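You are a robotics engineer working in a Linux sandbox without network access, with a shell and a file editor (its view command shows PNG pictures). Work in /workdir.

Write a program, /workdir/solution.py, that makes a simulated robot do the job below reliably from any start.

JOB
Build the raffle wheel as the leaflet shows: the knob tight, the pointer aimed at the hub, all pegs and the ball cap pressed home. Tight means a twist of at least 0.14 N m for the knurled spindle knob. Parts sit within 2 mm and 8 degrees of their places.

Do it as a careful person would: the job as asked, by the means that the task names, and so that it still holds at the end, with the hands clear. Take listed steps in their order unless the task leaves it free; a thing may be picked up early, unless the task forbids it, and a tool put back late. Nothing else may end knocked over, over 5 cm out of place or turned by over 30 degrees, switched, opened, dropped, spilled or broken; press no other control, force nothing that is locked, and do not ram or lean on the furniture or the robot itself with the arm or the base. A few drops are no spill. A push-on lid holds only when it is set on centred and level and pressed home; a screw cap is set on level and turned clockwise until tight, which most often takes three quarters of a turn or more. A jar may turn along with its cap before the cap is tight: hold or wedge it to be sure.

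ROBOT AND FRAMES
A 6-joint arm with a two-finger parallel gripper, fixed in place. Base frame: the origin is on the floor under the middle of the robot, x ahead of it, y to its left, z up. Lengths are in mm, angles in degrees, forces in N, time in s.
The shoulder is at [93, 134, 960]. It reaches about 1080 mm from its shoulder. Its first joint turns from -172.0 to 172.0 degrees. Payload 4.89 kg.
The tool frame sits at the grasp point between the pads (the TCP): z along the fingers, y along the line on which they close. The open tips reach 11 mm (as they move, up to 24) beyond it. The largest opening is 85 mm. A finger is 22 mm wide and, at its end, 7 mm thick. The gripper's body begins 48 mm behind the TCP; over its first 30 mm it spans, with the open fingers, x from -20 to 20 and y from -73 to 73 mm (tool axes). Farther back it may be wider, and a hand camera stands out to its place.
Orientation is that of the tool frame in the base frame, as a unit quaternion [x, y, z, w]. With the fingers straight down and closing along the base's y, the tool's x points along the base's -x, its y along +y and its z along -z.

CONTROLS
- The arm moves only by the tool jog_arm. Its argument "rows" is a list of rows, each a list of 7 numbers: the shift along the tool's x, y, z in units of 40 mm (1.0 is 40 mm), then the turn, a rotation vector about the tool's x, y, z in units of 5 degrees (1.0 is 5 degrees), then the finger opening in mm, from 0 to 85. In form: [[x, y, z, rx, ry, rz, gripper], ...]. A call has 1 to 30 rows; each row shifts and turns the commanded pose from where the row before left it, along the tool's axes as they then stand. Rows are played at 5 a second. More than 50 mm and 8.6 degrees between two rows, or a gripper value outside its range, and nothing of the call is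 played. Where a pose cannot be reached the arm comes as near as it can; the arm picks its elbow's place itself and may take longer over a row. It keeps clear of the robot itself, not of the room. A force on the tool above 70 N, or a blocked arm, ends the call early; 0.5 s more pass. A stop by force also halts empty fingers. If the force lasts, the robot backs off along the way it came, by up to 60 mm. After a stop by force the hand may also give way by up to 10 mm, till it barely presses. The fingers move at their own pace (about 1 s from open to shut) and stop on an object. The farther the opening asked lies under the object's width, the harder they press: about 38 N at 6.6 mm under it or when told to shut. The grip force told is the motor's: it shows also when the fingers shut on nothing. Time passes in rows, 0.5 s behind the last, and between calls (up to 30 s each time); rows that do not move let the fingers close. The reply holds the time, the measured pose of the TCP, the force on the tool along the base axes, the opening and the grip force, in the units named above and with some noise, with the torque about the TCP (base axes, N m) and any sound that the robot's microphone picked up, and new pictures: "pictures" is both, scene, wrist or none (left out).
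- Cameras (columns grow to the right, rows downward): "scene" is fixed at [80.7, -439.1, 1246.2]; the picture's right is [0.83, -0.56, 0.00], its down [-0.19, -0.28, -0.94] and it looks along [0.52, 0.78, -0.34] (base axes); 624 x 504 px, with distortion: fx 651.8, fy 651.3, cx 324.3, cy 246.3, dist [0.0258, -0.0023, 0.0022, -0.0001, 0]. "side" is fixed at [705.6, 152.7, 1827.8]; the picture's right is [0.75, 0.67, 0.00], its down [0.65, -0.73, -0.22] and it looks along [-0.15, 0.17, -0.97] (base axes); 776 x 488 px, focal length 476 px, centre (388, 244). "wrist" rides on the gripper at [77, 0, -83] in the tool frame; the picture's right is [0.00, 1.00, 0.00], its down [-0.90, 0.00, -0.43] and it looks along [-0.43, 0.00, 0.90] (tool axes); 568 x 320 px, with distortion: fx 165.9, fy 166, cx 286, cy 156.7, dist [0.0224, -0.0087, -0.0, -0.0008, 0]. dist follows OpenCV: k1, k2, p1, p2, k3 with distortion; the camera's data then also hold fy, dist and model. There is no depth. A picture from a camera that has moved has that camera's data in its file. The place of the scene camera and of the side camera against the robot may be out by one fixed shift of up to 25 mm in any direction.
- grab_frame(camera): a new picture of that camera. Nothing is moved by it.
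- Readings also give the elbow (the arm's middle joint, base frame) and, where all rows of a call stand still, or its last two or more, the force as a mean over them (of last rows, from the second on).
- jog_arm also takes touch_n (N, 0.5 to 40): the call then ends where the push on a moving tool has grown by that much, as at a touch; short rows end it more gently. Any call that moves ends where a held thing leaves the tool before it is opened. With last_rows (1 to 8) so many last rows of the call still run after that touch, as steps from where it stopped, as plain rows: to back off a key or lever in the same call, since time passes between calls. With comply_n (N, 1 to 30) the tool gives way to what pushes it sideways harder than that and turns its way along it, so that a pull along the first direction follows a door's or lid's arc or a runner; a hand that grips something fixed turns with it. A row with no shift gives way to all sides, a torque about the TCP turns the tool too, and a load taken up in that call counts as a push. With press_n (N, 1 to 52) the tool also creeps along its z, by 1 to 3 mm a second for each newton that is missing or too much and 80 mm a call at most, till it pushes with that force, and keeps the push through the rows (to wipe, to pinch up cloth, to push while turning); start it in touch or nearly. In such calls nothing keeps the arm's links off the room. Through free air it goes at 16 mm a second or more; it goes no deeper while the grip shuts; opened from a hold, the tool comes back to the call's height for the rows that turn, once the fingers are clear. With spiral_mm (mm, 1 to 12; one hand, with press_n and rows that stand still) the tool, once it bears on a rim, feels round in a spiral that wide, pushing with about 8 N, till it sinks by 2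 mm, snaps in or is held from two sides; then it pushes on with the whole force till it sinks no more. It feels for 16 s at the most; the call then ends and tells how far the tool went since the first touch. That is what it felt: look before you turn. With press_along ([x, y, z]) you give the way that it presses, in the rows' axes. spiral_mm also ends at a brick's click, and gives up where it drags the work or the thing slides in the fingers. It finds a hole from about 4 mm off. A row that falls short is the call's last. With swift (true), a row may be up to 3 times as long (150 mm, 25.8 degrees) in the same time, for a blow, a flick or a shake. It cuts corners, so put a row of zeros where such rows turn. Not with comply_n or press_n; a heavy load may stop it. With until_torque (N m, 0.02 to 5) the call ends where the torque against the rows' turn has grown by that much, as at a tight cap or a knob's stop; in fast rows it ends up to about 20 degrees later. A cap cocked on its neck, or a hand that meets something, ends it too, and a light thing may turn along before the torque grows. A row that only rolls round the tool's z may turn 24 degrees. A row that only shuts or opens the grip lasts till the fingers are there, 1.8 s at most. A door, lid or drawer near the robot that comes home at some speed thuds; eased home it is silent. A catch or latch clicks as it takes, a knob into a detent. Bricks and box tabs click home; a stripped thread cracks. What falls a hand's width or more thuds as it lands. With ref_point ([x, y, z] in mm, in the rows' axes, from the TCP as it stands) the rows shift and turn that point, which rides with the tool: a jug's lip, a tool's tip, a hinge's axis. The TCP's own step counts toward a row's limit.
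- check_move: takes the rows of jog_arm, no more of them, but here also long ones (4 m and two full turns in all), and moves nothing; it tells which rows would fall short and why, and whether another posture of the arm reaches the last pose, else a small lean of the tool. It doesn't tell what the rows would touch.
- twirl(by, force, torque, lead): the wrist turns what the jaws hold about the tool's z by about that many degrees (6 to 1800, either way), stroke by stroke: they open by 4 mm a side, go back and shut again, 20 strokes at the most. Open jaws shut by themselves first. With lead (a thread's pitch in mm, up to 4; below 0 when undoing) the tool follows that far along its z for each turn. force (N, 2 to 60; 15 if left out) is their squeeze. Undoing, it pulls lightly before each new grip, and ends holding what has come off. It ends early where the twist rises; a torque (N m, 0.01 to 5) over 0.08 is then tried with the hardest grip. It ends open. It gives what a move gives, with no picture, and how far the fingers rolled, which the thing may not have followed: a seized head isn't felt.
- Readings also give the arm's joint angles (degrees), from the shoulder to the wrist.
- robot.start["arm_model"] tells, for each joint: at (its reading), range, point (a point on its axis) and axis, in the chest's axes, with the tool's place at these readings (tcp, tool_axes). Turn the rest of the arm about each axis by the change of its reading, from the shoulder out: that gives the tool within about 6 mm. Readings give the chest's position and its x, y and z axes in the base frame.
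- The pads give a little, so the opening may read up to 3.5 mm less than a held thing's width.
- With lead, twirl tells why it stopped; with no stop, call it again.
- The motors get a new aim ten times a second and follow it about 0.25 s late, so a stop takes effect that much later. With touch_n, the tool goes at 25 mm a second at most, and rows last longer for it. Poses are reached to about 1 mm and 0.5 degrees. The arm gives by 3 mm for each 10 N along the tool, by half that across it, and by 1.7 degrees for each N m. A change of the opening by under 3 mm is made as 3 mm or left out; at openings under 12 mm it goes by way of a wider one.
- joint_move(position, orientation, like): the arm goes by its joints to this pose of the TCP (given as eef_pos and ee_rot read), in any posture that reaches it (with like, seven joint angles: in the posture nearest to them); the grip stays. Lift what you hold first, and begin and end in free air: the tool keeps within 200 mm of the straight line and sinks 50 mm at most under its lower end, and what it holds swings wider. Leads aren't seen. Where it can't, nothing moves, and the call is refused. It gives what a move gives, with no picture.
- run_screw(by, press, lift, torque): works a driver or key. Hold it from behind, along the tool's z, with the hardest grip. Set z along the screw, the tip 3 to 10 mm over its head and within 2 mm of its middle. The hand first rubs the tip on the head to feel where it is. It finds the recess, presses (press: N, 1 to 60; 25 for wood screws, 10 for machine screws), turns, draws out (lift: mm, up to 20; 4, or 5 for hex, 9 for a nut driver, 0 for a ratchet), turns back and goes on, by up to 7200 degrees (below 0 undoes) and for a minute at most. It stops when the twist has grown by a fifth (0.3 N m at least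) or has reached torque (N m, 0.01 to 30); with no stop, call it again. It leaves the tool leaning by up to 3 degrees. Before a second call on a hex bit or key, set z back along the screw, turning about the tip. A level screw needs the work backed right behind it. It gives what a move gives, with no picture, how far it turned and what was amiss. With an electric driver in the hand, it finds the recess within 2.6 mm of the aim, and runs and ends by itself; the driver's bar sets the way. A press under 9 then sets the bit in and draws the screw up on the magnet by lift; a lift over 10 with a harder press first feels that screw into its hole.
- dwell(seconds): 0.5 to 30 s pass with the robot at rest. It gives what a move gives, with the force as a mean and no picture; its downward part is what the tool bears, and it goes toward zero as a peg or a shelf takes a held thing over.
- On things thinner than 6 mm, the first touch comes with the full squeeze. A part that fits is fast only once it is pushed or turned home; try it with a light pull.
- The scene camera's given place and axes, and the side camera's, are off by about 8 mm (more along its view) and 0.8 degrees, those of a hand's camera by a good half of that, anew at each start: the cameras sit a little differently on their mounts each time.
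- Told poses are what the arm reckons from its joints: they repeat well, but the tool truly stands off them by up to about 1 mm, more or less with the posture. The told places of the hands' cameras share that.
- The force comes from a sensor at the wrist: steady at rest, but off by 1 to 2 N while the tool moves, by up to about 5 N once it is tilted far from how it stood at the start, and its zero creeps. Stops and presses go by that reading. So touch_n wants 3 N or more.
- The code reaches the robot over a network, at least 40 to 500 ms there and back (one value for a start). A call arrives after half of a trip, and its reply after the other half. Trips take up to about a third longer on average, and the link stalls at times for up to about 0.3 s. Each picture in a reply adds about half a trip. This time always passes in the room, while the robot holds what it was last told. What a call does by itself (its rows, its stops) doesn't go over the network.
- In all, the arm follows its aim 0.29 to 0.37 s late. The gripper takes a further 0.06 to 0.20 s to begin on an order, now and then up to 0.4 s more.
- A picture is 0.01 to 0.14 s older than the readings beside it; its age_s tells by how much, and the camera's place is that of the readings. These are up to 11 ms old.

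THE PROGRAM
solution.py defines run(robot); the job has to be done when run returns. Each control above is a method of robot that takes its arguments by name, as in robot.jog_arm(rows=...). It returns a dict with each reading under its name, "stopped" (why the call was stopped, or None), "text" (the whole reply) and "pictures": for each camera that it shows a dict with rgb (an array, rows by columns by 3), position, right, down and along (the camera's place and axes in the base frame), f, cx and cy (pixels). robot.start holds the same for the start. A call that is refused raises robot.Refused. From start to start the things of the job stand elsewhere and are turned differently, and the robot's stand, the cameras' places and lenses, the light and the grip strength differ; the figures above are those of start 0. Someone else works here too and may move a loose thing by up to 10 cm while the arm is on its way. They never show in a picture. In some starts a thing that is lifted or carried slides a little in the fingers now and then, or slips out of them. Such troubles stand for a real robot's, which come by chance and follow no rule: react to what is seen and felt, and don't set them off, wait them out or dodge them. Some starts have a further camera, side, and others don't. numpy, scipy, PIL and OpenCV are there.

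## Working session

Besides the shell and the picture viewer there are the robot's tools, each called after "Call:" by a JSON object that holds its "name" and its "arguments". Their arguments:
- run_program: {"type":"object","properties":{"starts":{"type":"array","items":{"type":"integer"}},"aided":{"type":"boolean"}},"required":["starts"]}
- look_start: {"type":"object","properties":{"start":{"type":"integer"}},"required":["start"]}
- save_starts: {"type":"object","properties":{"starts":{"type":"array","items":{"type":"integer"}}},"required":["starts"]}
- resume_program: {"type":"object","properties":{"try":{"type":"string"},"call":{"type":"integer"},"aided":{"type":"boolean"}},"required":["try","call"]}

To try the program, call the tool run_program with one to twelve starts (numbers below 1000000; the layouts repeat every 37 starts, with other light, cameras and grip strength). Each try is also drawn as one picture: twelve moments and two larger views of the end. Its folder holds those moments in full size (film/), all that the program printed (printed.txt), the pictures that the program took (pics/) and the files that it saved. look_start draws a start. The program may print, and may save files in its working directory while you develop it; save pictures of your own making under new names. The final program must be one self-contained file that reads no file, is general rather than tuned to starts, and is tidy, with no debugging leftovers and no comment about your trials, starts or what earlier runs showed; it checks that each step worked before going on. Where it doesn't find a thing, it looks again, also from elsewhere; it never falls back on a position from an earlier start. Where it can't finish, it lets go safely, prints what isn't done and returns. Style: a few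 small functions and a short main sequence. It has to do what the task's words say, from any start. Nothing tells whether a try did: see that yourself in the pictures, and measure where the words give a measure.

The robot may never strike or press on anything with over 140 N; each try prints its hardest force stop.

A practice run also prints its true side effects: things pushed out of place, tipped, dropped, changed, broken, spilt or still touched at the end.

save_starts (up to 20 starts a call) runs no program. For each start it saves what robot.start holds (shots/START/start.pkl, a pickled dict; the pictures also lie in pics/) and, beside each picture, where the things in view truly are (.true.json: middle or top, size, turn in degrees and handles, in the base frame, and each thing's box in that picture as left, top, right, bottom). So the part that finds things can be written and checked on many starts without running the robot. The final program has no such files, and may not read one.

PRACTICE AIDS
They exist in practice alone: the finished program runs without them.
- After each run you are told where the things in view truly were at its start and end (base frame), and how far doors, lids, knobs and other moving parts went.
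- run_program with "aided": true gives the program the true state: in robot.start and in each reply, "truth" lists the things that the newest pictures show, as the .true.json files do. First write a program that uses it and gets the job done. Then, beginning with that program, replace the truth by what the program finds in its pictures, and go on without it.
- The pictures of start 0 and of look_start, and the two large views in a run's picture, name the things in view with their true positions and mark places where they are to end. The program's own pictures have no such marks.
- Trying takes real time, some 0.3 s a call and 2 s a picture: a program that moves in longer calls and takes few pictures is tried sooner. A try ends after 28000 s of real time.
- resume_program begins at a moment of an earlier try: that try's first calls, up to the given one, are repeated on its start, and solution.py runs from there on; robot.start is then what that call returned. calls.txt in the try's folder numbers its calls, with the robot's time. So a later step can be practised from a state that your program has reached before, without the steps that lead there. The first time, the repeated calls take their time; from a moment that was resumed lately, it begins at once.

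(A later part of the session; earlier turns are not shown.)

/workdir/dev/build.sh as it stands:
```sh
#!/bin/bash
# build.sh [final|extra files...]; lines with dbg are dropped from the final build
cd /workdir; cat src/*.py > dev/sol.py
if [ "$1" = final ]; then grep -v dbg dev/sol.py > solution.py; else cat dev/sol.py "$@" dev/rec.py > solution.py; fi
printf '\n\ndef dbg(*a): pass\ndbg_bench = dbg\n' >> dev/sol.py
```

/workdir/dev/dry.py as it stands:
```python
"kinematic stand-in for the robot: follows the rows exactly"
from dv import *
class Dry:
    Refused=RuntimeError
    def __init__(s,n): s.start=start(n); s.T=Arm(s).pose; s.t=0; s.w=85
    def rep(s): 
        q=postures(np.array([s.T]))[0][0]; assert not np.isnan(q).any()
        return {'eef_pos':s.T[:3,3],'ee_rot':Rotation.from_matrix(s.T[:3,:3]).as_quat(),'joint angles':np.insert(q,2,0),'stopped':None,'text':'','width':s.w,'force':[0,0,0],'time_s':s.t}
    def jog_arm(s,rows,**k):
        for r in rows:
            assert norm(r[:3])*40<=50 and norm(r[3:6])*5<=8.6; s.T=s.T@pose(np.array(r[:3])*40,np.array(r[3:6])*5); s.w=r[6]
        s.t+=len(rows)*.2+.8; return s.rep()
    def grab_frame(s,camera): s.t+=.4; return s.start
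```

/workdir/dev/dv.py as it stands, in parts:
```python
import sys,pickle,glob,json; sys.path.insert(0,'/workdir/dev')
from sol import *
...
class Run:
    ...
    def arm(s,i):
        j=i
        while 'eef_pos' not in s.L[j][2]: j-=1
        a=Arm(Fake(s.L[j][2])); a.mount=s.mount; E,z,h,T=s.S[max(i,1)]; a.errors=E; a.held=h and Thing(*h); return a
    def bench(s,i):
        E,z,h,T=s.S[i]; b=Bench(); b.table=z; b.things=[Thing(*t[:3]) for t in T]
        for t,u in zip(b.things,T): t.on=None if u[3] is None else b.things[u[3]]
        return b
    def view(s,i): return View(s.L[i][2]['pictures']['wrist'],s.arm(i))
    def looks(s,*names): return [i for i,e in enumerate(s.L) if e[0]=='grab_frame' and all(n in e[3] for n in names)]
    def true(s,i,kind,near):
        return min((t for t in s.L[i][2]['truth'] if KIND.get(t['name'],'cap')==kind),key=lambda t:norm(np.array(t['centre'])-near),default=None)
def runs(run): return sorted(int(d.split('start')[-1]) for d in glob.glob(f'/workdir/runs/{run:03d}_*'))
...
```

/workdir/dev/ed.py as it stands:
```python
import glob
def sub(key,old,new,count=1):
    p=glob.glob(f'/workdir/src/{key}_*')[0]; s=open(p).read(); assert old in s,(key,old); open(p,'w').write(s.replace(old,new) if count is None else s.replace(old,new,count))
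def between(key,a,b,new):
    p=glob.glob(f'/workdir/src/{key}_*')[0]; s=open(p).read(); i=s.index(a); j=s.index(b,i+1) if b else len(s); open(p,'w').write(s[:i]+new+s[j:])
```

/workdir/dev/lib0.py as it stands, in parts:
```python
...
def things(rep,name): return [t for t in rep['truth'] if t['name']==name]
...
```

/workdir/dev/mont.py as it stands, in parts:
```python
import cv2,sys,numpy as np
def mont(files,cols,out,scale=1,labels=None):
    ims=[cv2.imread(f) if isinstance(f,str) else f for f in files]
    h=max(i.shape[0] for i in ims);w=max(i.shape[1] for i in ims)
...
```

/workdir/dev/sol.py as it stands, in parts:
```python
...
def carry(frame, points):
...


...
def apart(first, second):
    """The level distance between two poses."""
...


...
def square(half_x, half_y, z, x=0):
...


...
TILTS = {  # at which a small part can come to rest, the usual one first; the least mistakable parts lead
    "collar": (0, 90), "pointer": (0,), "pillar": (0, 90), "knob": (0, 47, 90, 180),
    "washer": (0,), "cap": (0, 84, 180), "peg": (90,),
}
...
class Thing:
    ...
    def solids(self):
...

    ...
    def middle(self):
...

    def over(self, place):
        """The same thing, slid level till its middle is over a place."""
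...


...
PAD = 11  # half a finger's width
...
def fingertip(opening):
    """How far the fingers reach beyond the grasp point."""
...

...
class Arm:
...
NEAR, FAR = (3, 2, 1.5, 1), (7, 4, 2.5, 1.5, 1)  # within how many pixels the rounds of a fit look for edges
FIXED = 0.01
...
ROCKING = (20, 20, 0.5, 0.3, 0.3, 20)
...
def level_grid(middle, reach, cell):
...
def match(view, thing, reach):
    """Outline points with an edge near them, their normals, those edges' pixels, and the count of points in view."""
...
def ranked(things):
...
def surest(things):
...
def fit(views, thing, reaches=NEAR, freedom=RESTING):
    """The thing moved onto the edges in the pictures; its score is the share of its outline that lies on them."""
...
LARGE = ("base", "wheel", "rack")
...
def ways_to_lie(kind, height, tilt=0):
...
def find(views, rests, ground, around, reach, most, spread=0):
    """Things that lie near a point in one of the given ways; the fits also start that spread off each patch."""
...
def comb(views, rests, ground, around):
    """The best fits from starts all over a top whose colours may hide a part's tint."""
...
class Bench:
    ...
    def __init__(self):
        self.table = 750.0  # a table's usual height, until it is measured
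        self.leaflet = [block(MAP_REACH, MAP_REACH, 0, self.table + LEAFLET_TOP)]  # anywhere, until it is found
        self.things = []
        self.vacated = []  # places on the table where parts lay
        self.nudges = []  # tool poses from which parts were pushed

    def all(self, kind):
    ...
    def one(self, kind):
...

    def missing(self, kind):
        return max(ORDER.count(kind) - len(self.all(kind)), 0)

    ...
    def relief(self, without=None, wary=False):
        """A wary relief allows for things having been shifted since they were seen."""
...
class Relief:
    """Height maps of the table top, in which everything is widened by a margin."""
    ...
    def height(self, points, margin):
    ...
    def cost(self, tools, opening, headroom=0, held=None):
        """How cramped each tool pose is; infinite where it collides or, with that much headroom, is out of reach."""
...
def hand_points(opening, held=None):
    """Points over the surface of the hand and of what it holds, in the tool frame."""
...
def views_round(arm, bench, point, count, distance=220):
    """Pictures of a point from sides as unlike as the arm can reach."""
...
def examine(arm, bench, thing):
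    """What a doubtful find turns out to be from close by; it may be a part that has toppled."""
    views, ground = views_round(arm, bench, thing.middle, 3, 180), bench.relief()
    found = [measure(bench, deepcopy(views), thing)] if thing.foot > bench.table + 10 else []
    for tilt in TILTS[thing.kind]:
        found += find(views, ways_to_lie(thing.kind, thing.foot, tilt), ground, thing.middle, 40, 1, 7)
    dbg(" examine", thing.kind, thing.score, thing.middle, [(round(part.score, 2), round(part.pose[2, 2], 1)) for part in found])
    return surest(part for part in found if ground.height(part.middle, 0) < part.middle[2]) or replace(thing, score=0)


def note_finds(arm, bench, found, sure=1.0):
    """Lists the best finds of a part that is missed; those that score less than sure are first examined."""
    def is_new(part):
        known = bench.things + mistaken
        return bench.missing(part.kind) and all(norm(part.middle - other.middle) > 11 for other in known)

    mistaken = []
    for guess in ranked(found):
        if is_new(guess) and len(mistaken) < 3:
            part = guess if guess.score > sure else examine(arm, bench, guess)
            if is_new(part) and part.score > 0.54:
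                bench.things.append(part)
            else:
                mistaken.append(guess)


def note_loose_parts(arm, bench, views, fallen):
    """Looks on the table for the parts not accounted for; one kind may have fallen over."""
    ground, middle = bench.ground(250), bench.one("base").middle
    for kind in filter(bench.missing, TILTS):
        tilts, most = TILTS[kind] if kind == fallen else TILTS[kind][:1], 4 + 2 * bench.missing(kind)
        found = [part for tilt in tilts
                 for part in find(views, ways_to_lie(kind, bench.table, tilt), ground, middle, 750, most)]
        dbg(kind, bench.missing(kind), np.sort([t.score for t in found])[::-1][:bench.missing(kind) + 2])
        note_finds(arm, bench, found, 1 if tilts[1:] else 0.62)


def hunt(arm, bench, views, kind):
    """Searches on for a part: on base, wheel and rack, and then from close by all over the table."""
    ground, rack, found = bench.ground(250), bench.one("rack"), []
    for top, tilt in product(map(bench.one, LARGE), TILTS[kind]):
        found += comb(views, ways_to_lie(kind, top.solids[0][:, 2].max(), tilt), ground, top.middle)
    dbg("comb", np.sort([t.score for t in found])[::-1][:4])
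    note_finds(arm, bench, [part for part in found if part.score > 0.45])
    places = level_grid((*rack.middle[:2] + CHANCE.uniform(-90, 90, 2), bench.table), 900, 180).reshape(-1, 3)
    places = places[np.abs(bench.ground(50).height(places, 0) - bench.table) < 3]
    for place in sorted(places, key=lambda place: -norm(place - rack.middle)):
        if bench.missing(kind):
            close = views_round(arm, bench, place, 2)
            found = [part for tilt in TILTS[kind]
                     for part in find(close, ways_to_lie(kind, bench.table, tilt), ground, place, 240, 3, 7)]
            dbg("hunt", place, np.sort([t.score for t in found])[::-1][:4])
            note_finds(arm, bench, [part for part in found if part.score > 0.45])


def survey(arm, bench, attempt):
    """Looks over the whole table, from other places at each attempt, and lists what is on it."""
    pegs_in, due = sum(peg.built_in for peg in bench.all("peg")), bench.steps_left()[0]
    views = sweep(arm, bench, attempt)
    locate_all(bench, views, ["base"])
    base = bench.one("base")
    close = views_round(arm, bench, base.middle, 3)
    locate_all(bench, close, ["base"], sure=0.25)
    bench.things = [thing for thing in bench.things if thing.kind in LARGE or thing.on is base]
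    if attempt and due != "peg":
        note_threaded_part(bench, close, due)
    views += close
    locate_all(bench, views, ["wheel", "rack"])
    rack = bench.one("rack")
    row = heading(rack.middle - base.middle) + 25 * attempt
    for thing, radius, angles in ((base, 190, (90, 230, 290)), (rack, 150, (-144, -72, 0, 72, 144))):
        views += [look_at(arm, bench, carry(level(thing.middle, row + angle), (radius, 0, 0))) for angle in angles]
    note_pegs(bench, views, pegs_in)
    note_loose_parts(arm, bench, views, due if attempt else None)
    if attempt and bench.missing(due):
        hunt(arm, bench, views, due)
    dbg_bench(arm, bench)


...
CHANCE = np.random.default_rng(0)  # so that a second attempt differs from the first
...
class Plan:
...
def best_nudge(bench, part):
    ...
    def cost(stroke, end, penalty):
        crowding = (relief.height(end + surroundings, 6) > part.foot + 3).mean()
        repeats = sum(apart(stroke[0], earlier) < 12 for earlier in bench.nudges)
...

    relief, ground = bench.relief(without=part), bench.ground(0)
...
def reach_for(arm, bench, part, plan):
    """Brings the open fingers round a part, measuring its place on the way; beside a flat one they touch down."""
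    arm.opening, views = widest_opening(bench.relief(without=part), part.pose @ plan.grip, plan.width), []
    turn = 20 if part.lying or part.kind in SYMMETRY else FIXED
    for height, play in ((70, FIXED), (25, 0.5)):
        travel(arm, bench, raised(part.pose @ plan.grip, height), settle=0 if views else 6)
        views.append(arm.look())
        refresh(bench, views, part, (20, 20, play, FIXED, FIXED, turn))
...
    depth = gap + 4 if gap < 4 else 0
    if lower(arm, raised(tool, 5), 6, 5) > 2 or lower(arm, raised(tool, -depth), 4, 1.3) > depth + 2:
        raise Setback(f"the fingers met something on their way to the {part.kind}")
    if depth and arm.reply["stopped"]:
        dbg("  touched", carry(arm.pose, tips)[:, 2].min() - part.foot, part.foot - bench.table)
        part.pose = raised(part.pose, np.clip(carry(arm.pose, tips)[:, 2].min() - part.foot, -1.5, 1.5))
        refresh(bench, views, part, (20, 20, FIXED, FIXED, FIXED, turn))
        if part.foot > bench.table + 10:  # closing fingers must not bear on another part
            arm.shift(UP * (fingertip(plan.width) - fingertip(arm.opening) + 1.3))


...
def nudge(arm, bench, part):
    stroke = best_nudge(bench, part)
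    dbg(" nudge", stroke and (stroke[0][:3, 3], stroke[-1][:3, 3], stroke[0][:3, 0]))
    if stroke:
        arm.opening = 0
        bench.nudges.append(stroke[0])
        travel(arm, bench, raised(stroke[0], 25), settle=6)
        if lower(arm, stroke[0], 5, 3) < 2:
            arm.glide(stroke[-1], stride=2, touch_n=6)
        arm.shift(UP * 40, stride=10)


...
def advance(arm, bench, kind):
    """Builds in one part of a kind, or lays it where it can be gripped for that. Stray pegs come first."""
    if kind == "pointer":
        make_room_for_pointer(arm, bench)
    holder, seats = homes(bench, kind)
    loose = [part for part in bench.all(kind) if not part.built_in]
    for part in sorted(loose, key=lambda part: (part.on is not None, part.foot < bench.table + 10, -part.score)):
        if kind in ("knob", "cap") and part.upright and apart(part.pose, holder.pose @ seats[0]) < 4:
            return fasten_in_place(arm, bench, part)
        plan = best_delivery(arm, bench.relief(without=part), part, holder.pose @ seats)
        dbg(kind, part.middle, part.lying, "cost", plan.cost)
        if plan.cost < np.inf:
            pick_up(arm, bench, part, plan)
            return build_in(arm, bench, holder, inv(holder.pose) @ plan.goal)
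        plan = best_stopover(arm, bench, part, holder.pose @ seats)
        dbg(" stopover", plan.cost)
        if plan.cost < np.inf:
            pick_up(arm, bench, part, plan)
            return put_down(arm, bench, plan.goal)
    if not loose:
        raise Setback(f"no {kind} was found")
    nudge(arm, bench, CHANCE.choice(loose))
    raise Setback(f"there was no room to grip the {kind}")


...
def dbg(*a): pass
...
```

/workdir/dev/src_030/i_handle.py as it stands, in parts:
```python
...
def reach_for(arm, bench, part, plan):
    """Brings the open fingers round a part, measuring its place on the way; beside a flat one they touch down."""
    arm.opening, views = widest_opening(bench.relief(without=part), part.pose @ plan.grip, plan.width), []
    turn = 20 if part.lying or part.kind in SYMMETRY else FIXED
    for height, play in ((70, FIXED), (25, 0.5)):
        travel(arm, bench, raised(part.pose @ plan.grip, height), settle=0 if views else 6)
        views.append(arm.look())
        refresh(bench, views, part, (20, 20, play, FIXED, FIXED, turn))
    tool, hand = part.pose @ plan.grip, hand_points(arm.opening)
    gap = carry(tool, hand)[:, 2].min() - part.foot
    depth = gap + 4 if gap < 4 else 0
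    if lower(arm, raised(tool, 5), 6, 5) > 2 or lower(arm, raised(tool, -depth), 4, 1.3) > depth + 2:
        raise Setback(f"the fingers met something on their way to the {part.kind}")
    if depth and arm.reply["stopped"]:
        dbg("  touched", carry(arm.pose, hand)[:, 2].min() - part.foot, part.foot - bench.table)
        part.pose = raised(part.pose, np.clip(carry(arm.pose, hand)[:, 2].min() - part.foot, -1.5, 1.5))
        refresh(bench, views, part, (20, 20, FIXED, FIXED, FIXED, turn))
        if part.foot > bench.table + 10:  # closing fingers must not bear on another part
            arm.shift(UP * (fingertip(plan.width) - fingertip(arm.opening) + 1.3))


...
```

View /tmp/a.png

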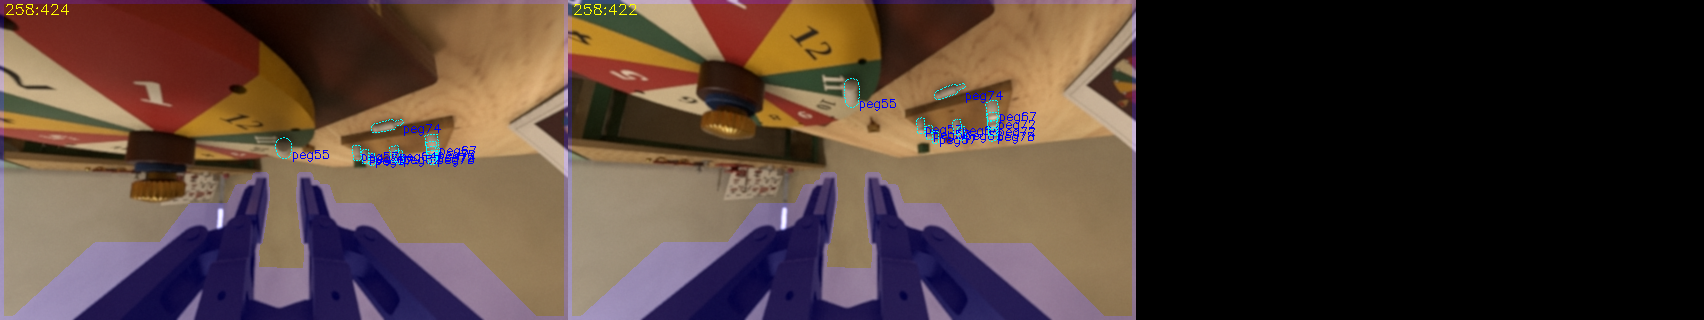

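```bash
cd /workdir && cat > /tmp/e.py <<'EOF'
import sys; sys.path.insert(0,'/workdir/dev')
from ed import *
sub('i','''    tool, hand = part.pose @ plan.grip, hand_points(arm.opening)
    gap = carry(tool, hand)[:, 2].min() - part.foot
''','''    tool, tips = part.pose @ plan.grip, square(PAD, arm.opening / 2 + 7.5, fingertip(arm.opening))
    gap = carry(tool, tips)[:, 2].min() - part.foot
''')
sub('i','carry(arm.pose, hand)','carry(arm.pose, tips)',None)
EOF
python /tmp/e.py && dev/build.sh
cat > dev/exam.py <<'EOF'
"re-scores every recorded examine with and without height freedom"
import sys,re; sys.path.insert(0,'/workdir/dev')
from dv import *
for run in map(int,sys.argv[1:]):
  for n in runs(run):
    lines=[l for l in open(f'/workdir/runs/{run:03d}_start{n}/dbg.txt') if ' examine' in l and not l.strip().endswith('[]')]
    if not lines: continue
    R=Run(run,n); out=[]
    for l in lines:
        m=re.match(r'\[(\d+) \d+\]\s+examine (\w+) ([\d.]+) \[([^\]]*)\] (.*)',l); i,kind,mid=int(m[1]),m[2],np.array(m[4].split(),float)
        idx=[j for j in R.looks() if j<=i][-3:]; V=[R.view(j) for j in idx]; b=R.bench(idx[-1]); b.leaflet=[]
        g=b.relief(); foot=max([b.table]+[t.solids[0][:,2].max() for t in b.things if t.kind in LARGE and Relief(0,t.solids[:1]).height(mid,0)>0 and t.solids[0][:,2].max()<mid[2]])
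        best=surest(fit(V,r.over(mid+s),(5,*NEAR)) for tilt in TILTS[kind] for r in ways_to_lie(kind,foot,tilt)[::2] for s in ([(0,0,0)] if kind=='peg' else [(0,0,0),(4,0,0),(0,4,0)]))
        fl=fit(V,best,NEAR,(20,20,1,FIXED,FIXED,20)); t=R.true(idx[-1],kind,best.middle)
        ok=kind=='cap' or t is not None and norm(t['centre']-best.middle)<8
        out.append(f"{kind[:3]}{'+' if ok else '-'}{best.score*100:.0f}>{fl.score*100:.0f}({fl.foot-best.foot:+.1f})")
    print(run,n,' '.join(out),flush=True)
EOF
(python dev/exam.py 30 > /tmp/o1 2>&1 & python dev/exam.py 24 23 > /tmp/o2 2>&1; wait); cat /tmp/o1 /tmp/o2
```

```text
30 119 pil+87>94(-1.1) pil+82>88(-0.7) peg+80>80(-0.2) peg-25>26(-0.1) peg-36>36(-0.1) peg+85>83(+0.1) peg-22>28(+0.3) pil+86>90(-0.9) peg-22>22(-0.1) peg-18>17(+0.0) peg-5>4(+0.0) peg-17>15(-1.2) peg-37>35(+0.1) peg-34>33(-0.2) peg-25>27(-0.4) peg-31>32(+0.2) pil+94>96(-0.7) peg-33>34(+0.0) peg-34>35(-0.1) peg-15>15(+0.0) peg-13>12(+0.2) peg-21>20(+0.2) peg-20>17(+0.1) peg-26>24(-0.0) peg-23>24(-0.1) peg-34>39(+0.4) peg-37>35(-0.0) peg-21>22(+0.0) peg-11>13(+0.1) peg-8>9(-0.1) pil+86>92(-1.1) peg-17>16(-0.1)
30 122 peg+94>95(+0.6) peg-36>36(-0.1) peg-49>49(-0.1) peg-52>50(+0.5) peg-42>39(-0.1) peg-24>25(+0.0) peg-12>13(-0.1) peg-43>44(+0.0) peg-51>51(+0.1) peg-47>48(-0.5) peg-15>15(+0.0) peg-48>47(+0.1) peg-53>53(+0.2) peg-43>45(-0.0) peg-44>44(-0.3) peg-46>45(+0.2) peg-53>53(-0.1) peg-23>23(-0.1) peg-46>49(+0.6) peg-44>48(-1.0) peg-48>50(+0.1)
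30 140 was+61>67(-1.6) peg+77>77(-0.1) peg+73>71(-0.4) peg+84>82(-0.1) peg-42>45(-0.6) peg-11>9(+0.1) pil+84>84(-0.7) peg+73>72(+0.6)
30 146 peg+81>84(+0.8) peg+83>82(-0.0) peg+70>69(+0.6)
30 253 col+87>86(-0.2) was+88>89(-1.1) pil+93>92(-0.6)
30 254 was+74>81(-1.8) peg+72>73(-0.6)
30 256 was+74>79(-1.5) peg+80>79(+0.0)
30 257 was+69>77(-1.7) pil+82>85(-1.0)
30 258 col+74>76(-1.4) was+51>70(-2.3) peg+79>79(+0.2) was+60>78(-2.8) pil+66>71(-1.7) peg-27>27(+0.1) peg+55>53(+0.0) pil+70>79(-1.8) peg-34>28(+0.1) peg-47>49(+0.1) peg+43>41(+0.0) peg-33>36(+0.1) pil+72>76(-1.5) peg+85>85(+0.4)
30 259 col-46>46(+0.6) col+84>84(-0.6) pil+95>94(-0.6) was+84>81(-1.0) peg+68>67(-0.1) peg+73>74(-0.2) peg+77>77(-0.1) peg+67>68(+0.5) peg+81>82(+0.2) cap+96>96(-0.0) peg+73>74(+0.5) peg+67>66(+0.5)
24 202 was+73>84(-1.8) kno+83>85(-1.1)
24 203 peg+72>71(+0.3)
24 208 pil+92>92(-0.2) kno+91>94(-0.9)
24 225 col+76>87(-1.4) peg+71>73(-0.6)
24 229 col+79>87(-1.4)
24 230 pil+79>78(-0.2) cap+87>87(+0.2) pil+77>79(+0.3) peg+83>85(+0.5)
24 232 poi-77>79(-0.9) was+63>73(-1.5) peg+80>81(+0.3) peg+62>61(-0.0)
24 233 peg+83>82(+0.2) peg+85>87(+0.6)
24 234 was+65>76(-2.2) pil+89>91(-1.0) peg-31>31(+0.1) peg-29>27(-0.0) peg-26>24(+0.4) peg-39>39(+0.1) pil+84>88(-1.2) peg-49>52(-0.1) peg-47>48(+0.2) peg-21>23(-0.2) peg-0>0(+0.0) peg-3>3(-0.0) peg-2>1(-0.0) peg-29>28(+0.0) peg-27>26(-0.0) peg-24>21(+0.0) peg-19>21(-0.0) peg-3>2(-0.0) peg-11>12(-0.0) peg-11>9(+0.1) peg-19>21(-0.0) peg-1>2(+0.0) peg-14>14(+0.0) peg-40>45(+0.0) peg-0>0(+0.0) peg-19>20(+0.0) peg-20>19(-0.1) peg-37>40(-0.0) peg-21>21(+0.0) peg-17>18(-0.1) peg-7>7(+0.0) peg-4>2(-0.0) peg-13>13(+0.0) peg-9>8(-0.0) cap+65>72(-0.6) peg-25>26(-0.4) peg-40>37(+0.3) peg-42>40(-0.9) peg-17>16(-0.2) peg-12>12(-0.0) peg-10>9(-0.1) peg-1>1(+0.0) peg-29>28(-0.0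) peg-12>13(+0.1) peg-24>21(-0.1) peg-44>44(-0.1) peg-42>45(+0.1) peg-18>17(+0.0) peg-3>2(+0.0) peg-11>15(+0.0) peg-40>39(-0.5) peg-24>24(-0.0) peg-44>45(-0.2) peg-9>8(-0.0) peg-11>11(-0.0) peg-18>17(+0.2) peg-0>0(+0.0) peg-20>20(-0.2) peg-13>20(-0.1) peg-11>11(+0.0) peg-5>5(-0.0) peg-12>11(-0.1) peg-9>9(-0.0) peg-57>56(+0.2) peg-41>37(+0.2) peg-7>8(-0.0) peg-15>14(+0.0) peg-42>43(-0.7) peg-1>1(+0.0) peg-9>8(-0.0) peg-11>10(-0.0)
24 236 poi-71>71(-0.6) kno+86>83(-0.7) was+63>75(-2.5) cap+65>74(-1.1) peg+66>67(+0.1)
24 252 peg+88>88(+0.3) peg+83>83(+0.1)
23 202 was+72>83(-2.0) peg+83>85(+0.4) col+54>54(-0.5) was+72>82(-1.8) peg+64>64(-0.2) col+52>51(-0.1) was+74>87(-2.1) peg+81>81(+0.3) peg+76>77(+0.3) peg+76>75(-0.2) col+54>53(+0.2) pil-25>26(-0.5) pil+74>76(-0.4) was+71>81(-1.9) pil+51>48(+0.5) pil+45>46(+0.1) pil+58>58(-0.7) pil+43>43(-0.1) pil+47>48(+0.5) pil-71>73(-1.0) cap+83>84(-0.7)
23 203 peg+66>68(+0.7) kno+94>97(-0.8) peg+82>80(-0.1) peg+74>73(-0.1) peg-34>36(-0.3) peg-23>21(+0.0) peg-8>15(+0.0) peg-32>31(-0.1)
23 204 was+74>81(-1.9) peg+84>87(+0.5) peg-49>49(-0.5) peg-72>71(+0.2)
23 205 peg+79>78(+0.0) pil+93>93(-0.6)
23 206 kno+73>81(-1.3) kno+85>88(-0.9)
23 207 poi-78>79(-0.5) pil+76>85(-1.4) was+71>79(-1.9) peg+83>85(-0.4)
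23 208 pil+93>92(-0.3) pil+90>90(-0.5) peg-29>31(+0.1) pil+94>94(-0.6) peg-29>30(+0.1) peg-47>48(-0.4) pil+54>52(-0.5) peg-33>33(+0.1) peg-26>25(+0.1) peg-39>41(-0.6) peg-39>39(-0.3) peg-35>34(+0.1)
23 209 col+82>84(-0.7) poi-80>81(-0.5) was+71>77(-1.5) peg-88>87(-0.1) peg+81>80(-0.1) peg+77>77(+0.6)
23 210 pil+91>91(-0.3)
23 211 peg+81>84(+0.6)
23 212 peg-23>29(+0.0) peg+59>59(-0.3)
23 213 peg+69>69(+0.2)
```

```bash
cd /workdir && cat > /tmp/e.py <<'EOF'
import sys; sys.path.insert(0,'/workdir/dev')
from ed import *
sub('g','''    return surest(part for part in found if ground.height(part.middle, 0) < part.middle[2]) or replace(thing, score=0)
''','''    found += [replace(part, score=fit(views, part, NEAR, ROCKING).score) for part in found]
    return surest(part for part in found if ground.height(part.middle, 0) < part.middle[2]) or replace(thing, score=0)
''')
between('g','def note_finds(','def note_loose_parts','''def note_finds(arm, bench, found, sure=1.0):
    """Lists the best finds of a missing part, examining those that score less than sure; returns the doubtful ones."""
    def is_new(part):
        known = bench.things + examined
        return bench.missing(part.kind) and all(norm(part.middle - other.middle) > 11 for other in known)

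    examined, doubtful = [], []
    for guess in ranked(found):
        if is_new(guess) and len(doubtful) < 3:
            part = guess if guess.score > sure else examine(arm, bench, guess)
            if is_new(part):
                (bench.things if part.score > 0.54 else doubtful).append(part)
            examined.append(guess)
    return doubtful


''')
between('g','def hunt(','def survey','''def hunt(arm, bench, views, kind):
    """Searches on for a part: on base, wheel and rack, and then from close by all over the table."""
    ground, rack, found = bench.ground(250), bench.one("rack"), []
    for top, tilt in product(map(bench.one, LARGE), TILTS[kind]):
        found += comb(views, ways_to_lie(kind, top.solids[0][:, 2].max(), tilt), ground, top.middle)
    dbg("comb", np.sort([t.score for t in found])[::-1][:4])
    doubtful = note_finds(arm, bench, [part for part in found if part.score > 0.45])
    places = level_grid((*rack.middle[:2] + CHANCE.uniform(-90, 90, 2), bench.table), 900, 180).reshape(-1, 3)
    places = places[np.abs(bench.ground(50).height(places, 0) - bench.table) < 3]
    for place in sorted(places, key=lambda place: -norm(place - rack.middle)):
        if bench.missing(kind):
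            close = views_round(arm, bench, place, 2)
            found = [part for tilt in TILTS[kind]
                     for part in find(close, ways_to_lie(kind, bench.table, tilt), ground, place, 240, 3, 7)]
            dbg("hunt", place, np.sort([t.score for t in found])[::-1][:4])
            doubtful += note_finds(arm, bench, [part for part in found if part.score > 0.45])
    for part in ranked(doubtful):  # as a last resort the fingers tell
        if part.score > 0.4 and not bench.loose(kind) and not bench.tries_at(part.middle):
            bench.things.append(part)
            bench.tried.append(part.middle)


''')
sub('f','''        self.nudges = []  # tool poses from which parts were pushed
''','''        self.tried = []  # places at which a push or a doubtful grip has been tried
''')
sub('f','''    def missing(self, kind):''','''    def loose(self, kind):
        return [part for part in self.all(kind) if not part.built_in]

    def tries_at(self, place):
        return sum(norm(place - earlier) < 12 for earlier in self.tried)

    def missing(self, kind):''')
sub('h','''        repeats = sum(apart(stroke[0], earlier) < 12 for earlier in bench.nudges)
        return relief.cost(stroke, 0, 50)[0].max() + 800 * crowding + 250 * repeats + penalty + CHANCE.uniform(0, 20)
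''','''        penalty += 250 * bench.tries_at(stroke[0][:3, 3]) + CHANCE.uniform(0, 20)
        return relief.cost(stroke, 0, 50)[0].max() + 800 * crowding + penalty
''')
sub('i','bench.nudges.append(stroke[0])','bench.tried.append(stroke[0][:3, 3])')
sub('i','''    loose = [part for part in bench.all(kind) if not part.built_in]
''','''    loose = bench.loose(kind)
''')
EOF
python /tmp/e.py && dev/build.sh
cat > /tmp/t.py <<'EOF'
import re,glob,collections,numpy as np
T=collections.defaultdict(list)
for f in sorted(glob.glob('/workdir/runs/02[134]_*/dbg.txt')+glob.glob('/workdir/runs/030_*/dbg.txt')):
    k=None;c=0
    for l in open(f):
        m=re.match(r'\[\d+ \d+\] (\w+) \[.*\] (True|False) cost',l)
        if m: k=m[1]+('L' if m[2]=='True' else '');c=0
        if '   try ' in l:
            c+=1
            if ' True ' in l or c==10: T[k].append(c)
for k,v in T.items(): print(k,len(v),np.bincount(v)[1:])
EOF
python /tmp/t.py
```

```text
collar 46 [42  1  1  0  0  0  1  0  0  1]
wheel 46 [45  1]
washer 46 [43  2  0  0  0  0  1]
knob 46 [46]
pegL 200 [97 56 33  6  5  0  0  1  2]
peg 355 [217  73  29  16   9   5   0   1   0   5]
pillar 41 [33  3  2  1  0  0  0  1  0  1]
pointer 40 [33  6  1]
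cap 40 [29  7  0  3  0  0  0  0  0  1]
```

```bash
cd /workdir && cat > /tmp/e.py <<'EOF'
import sys; sys.path.insert(0,'/workdir/dev')
from ed import *
sub('g','known = bench.things + examined','known = bench.things + mistaken')
sub('g','examined, doubtful = [], []','mistaken, doubtful = [], []')
sub('g','len(doubtful) < 3','len(mistaken) < 3')
sub('g','''            examined.append(guess)
''','''            if part not in bench.things:
                mistaken.append(guess)
''')
EOF
python /tmp/e.py && dev/build.sh && python dev/dryjob.py '030_start253' | cut -c1-400 && cat > /tmp/t.py <<'EOF'
import sys; sys.path.insert(0,'/workdir/dev')
from dryjob import *
R=Run(30,258); b=R.bench(472); b.leaflet=bench(30,258).leaflet; b.things=[t for t in b.things if not(t.kind=='peg' and not t.built_in)]
arm=Arm(Dry(258%37)); idx=[j for j in R.looks() if 428<j<=472]; V=[R.view(j) for j in idx]; C=[R.view(j) for j in R.looks() if 490<j<=496]
sol.views_round=lambda *a:deepcopy(C); sol.dbg=lambda *a:print(*a) if a[0]!='hunt' else None
hunt(arm,b,V,'peg'); print([(p.middle,p.score) for p in b.loose('peg')],b.tried)
EOF
python /tmp/t.py | cut -c1-200; rm -rf dev/src_031; cp -r src dev/src_031
```

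```text
253 t=584 cpu=27 (9)col0 (15)whe0 (15)was0 (7)kno0 (119)pegL45 (inf)S(174)pegL-30 (178)pegL-30 (132)pegL45 (24)peg-30 (22)peg-30 (23)peg-30 (23)peg-30 (23)peg-30 (24)peg-30 (26)peg-30 (25)peg-30 (30)peg-30 (59)pil0 (42)poi0 (56)cap-15
comb [0.53 0.53 0.52 0.52]
 examine peg 0.5347927182875513 [770.79 554.8  771.41] [(np.float64(0.0), np.float64(-0.0))]
 examine peg 0.5325658393189603 [334.98 504.27 776.81] [(np.float64(0.38), np.float64(0.0))]
 examine peg 0.5183741233974867 [446.99 456.66 800.22] [(np.float64(0.43), np.float64(-0.0)), (np.float64(0.35), np.float64(0.0))]
 examine peg 0.6237449546474952 [312.97 191.42 756.41] [(np.float64(0.68), np.float64(-0.0))]
 examine peg 0.7742968030417582 [577.42 509.82 756.41] [(np.float64(0.76), np.float64(0.0))]
 examine peg 0.5217375746813048 [637.9  570.14 756.41] [(np.float64(0.51), np.float64(-0.0))]
[(array([311.18, 189.46, 756.41]), np.float64(0.6803268742759925)), (array([577.44, 509.76, 756.41]), np.float64(0.7849446844026652))] []
```

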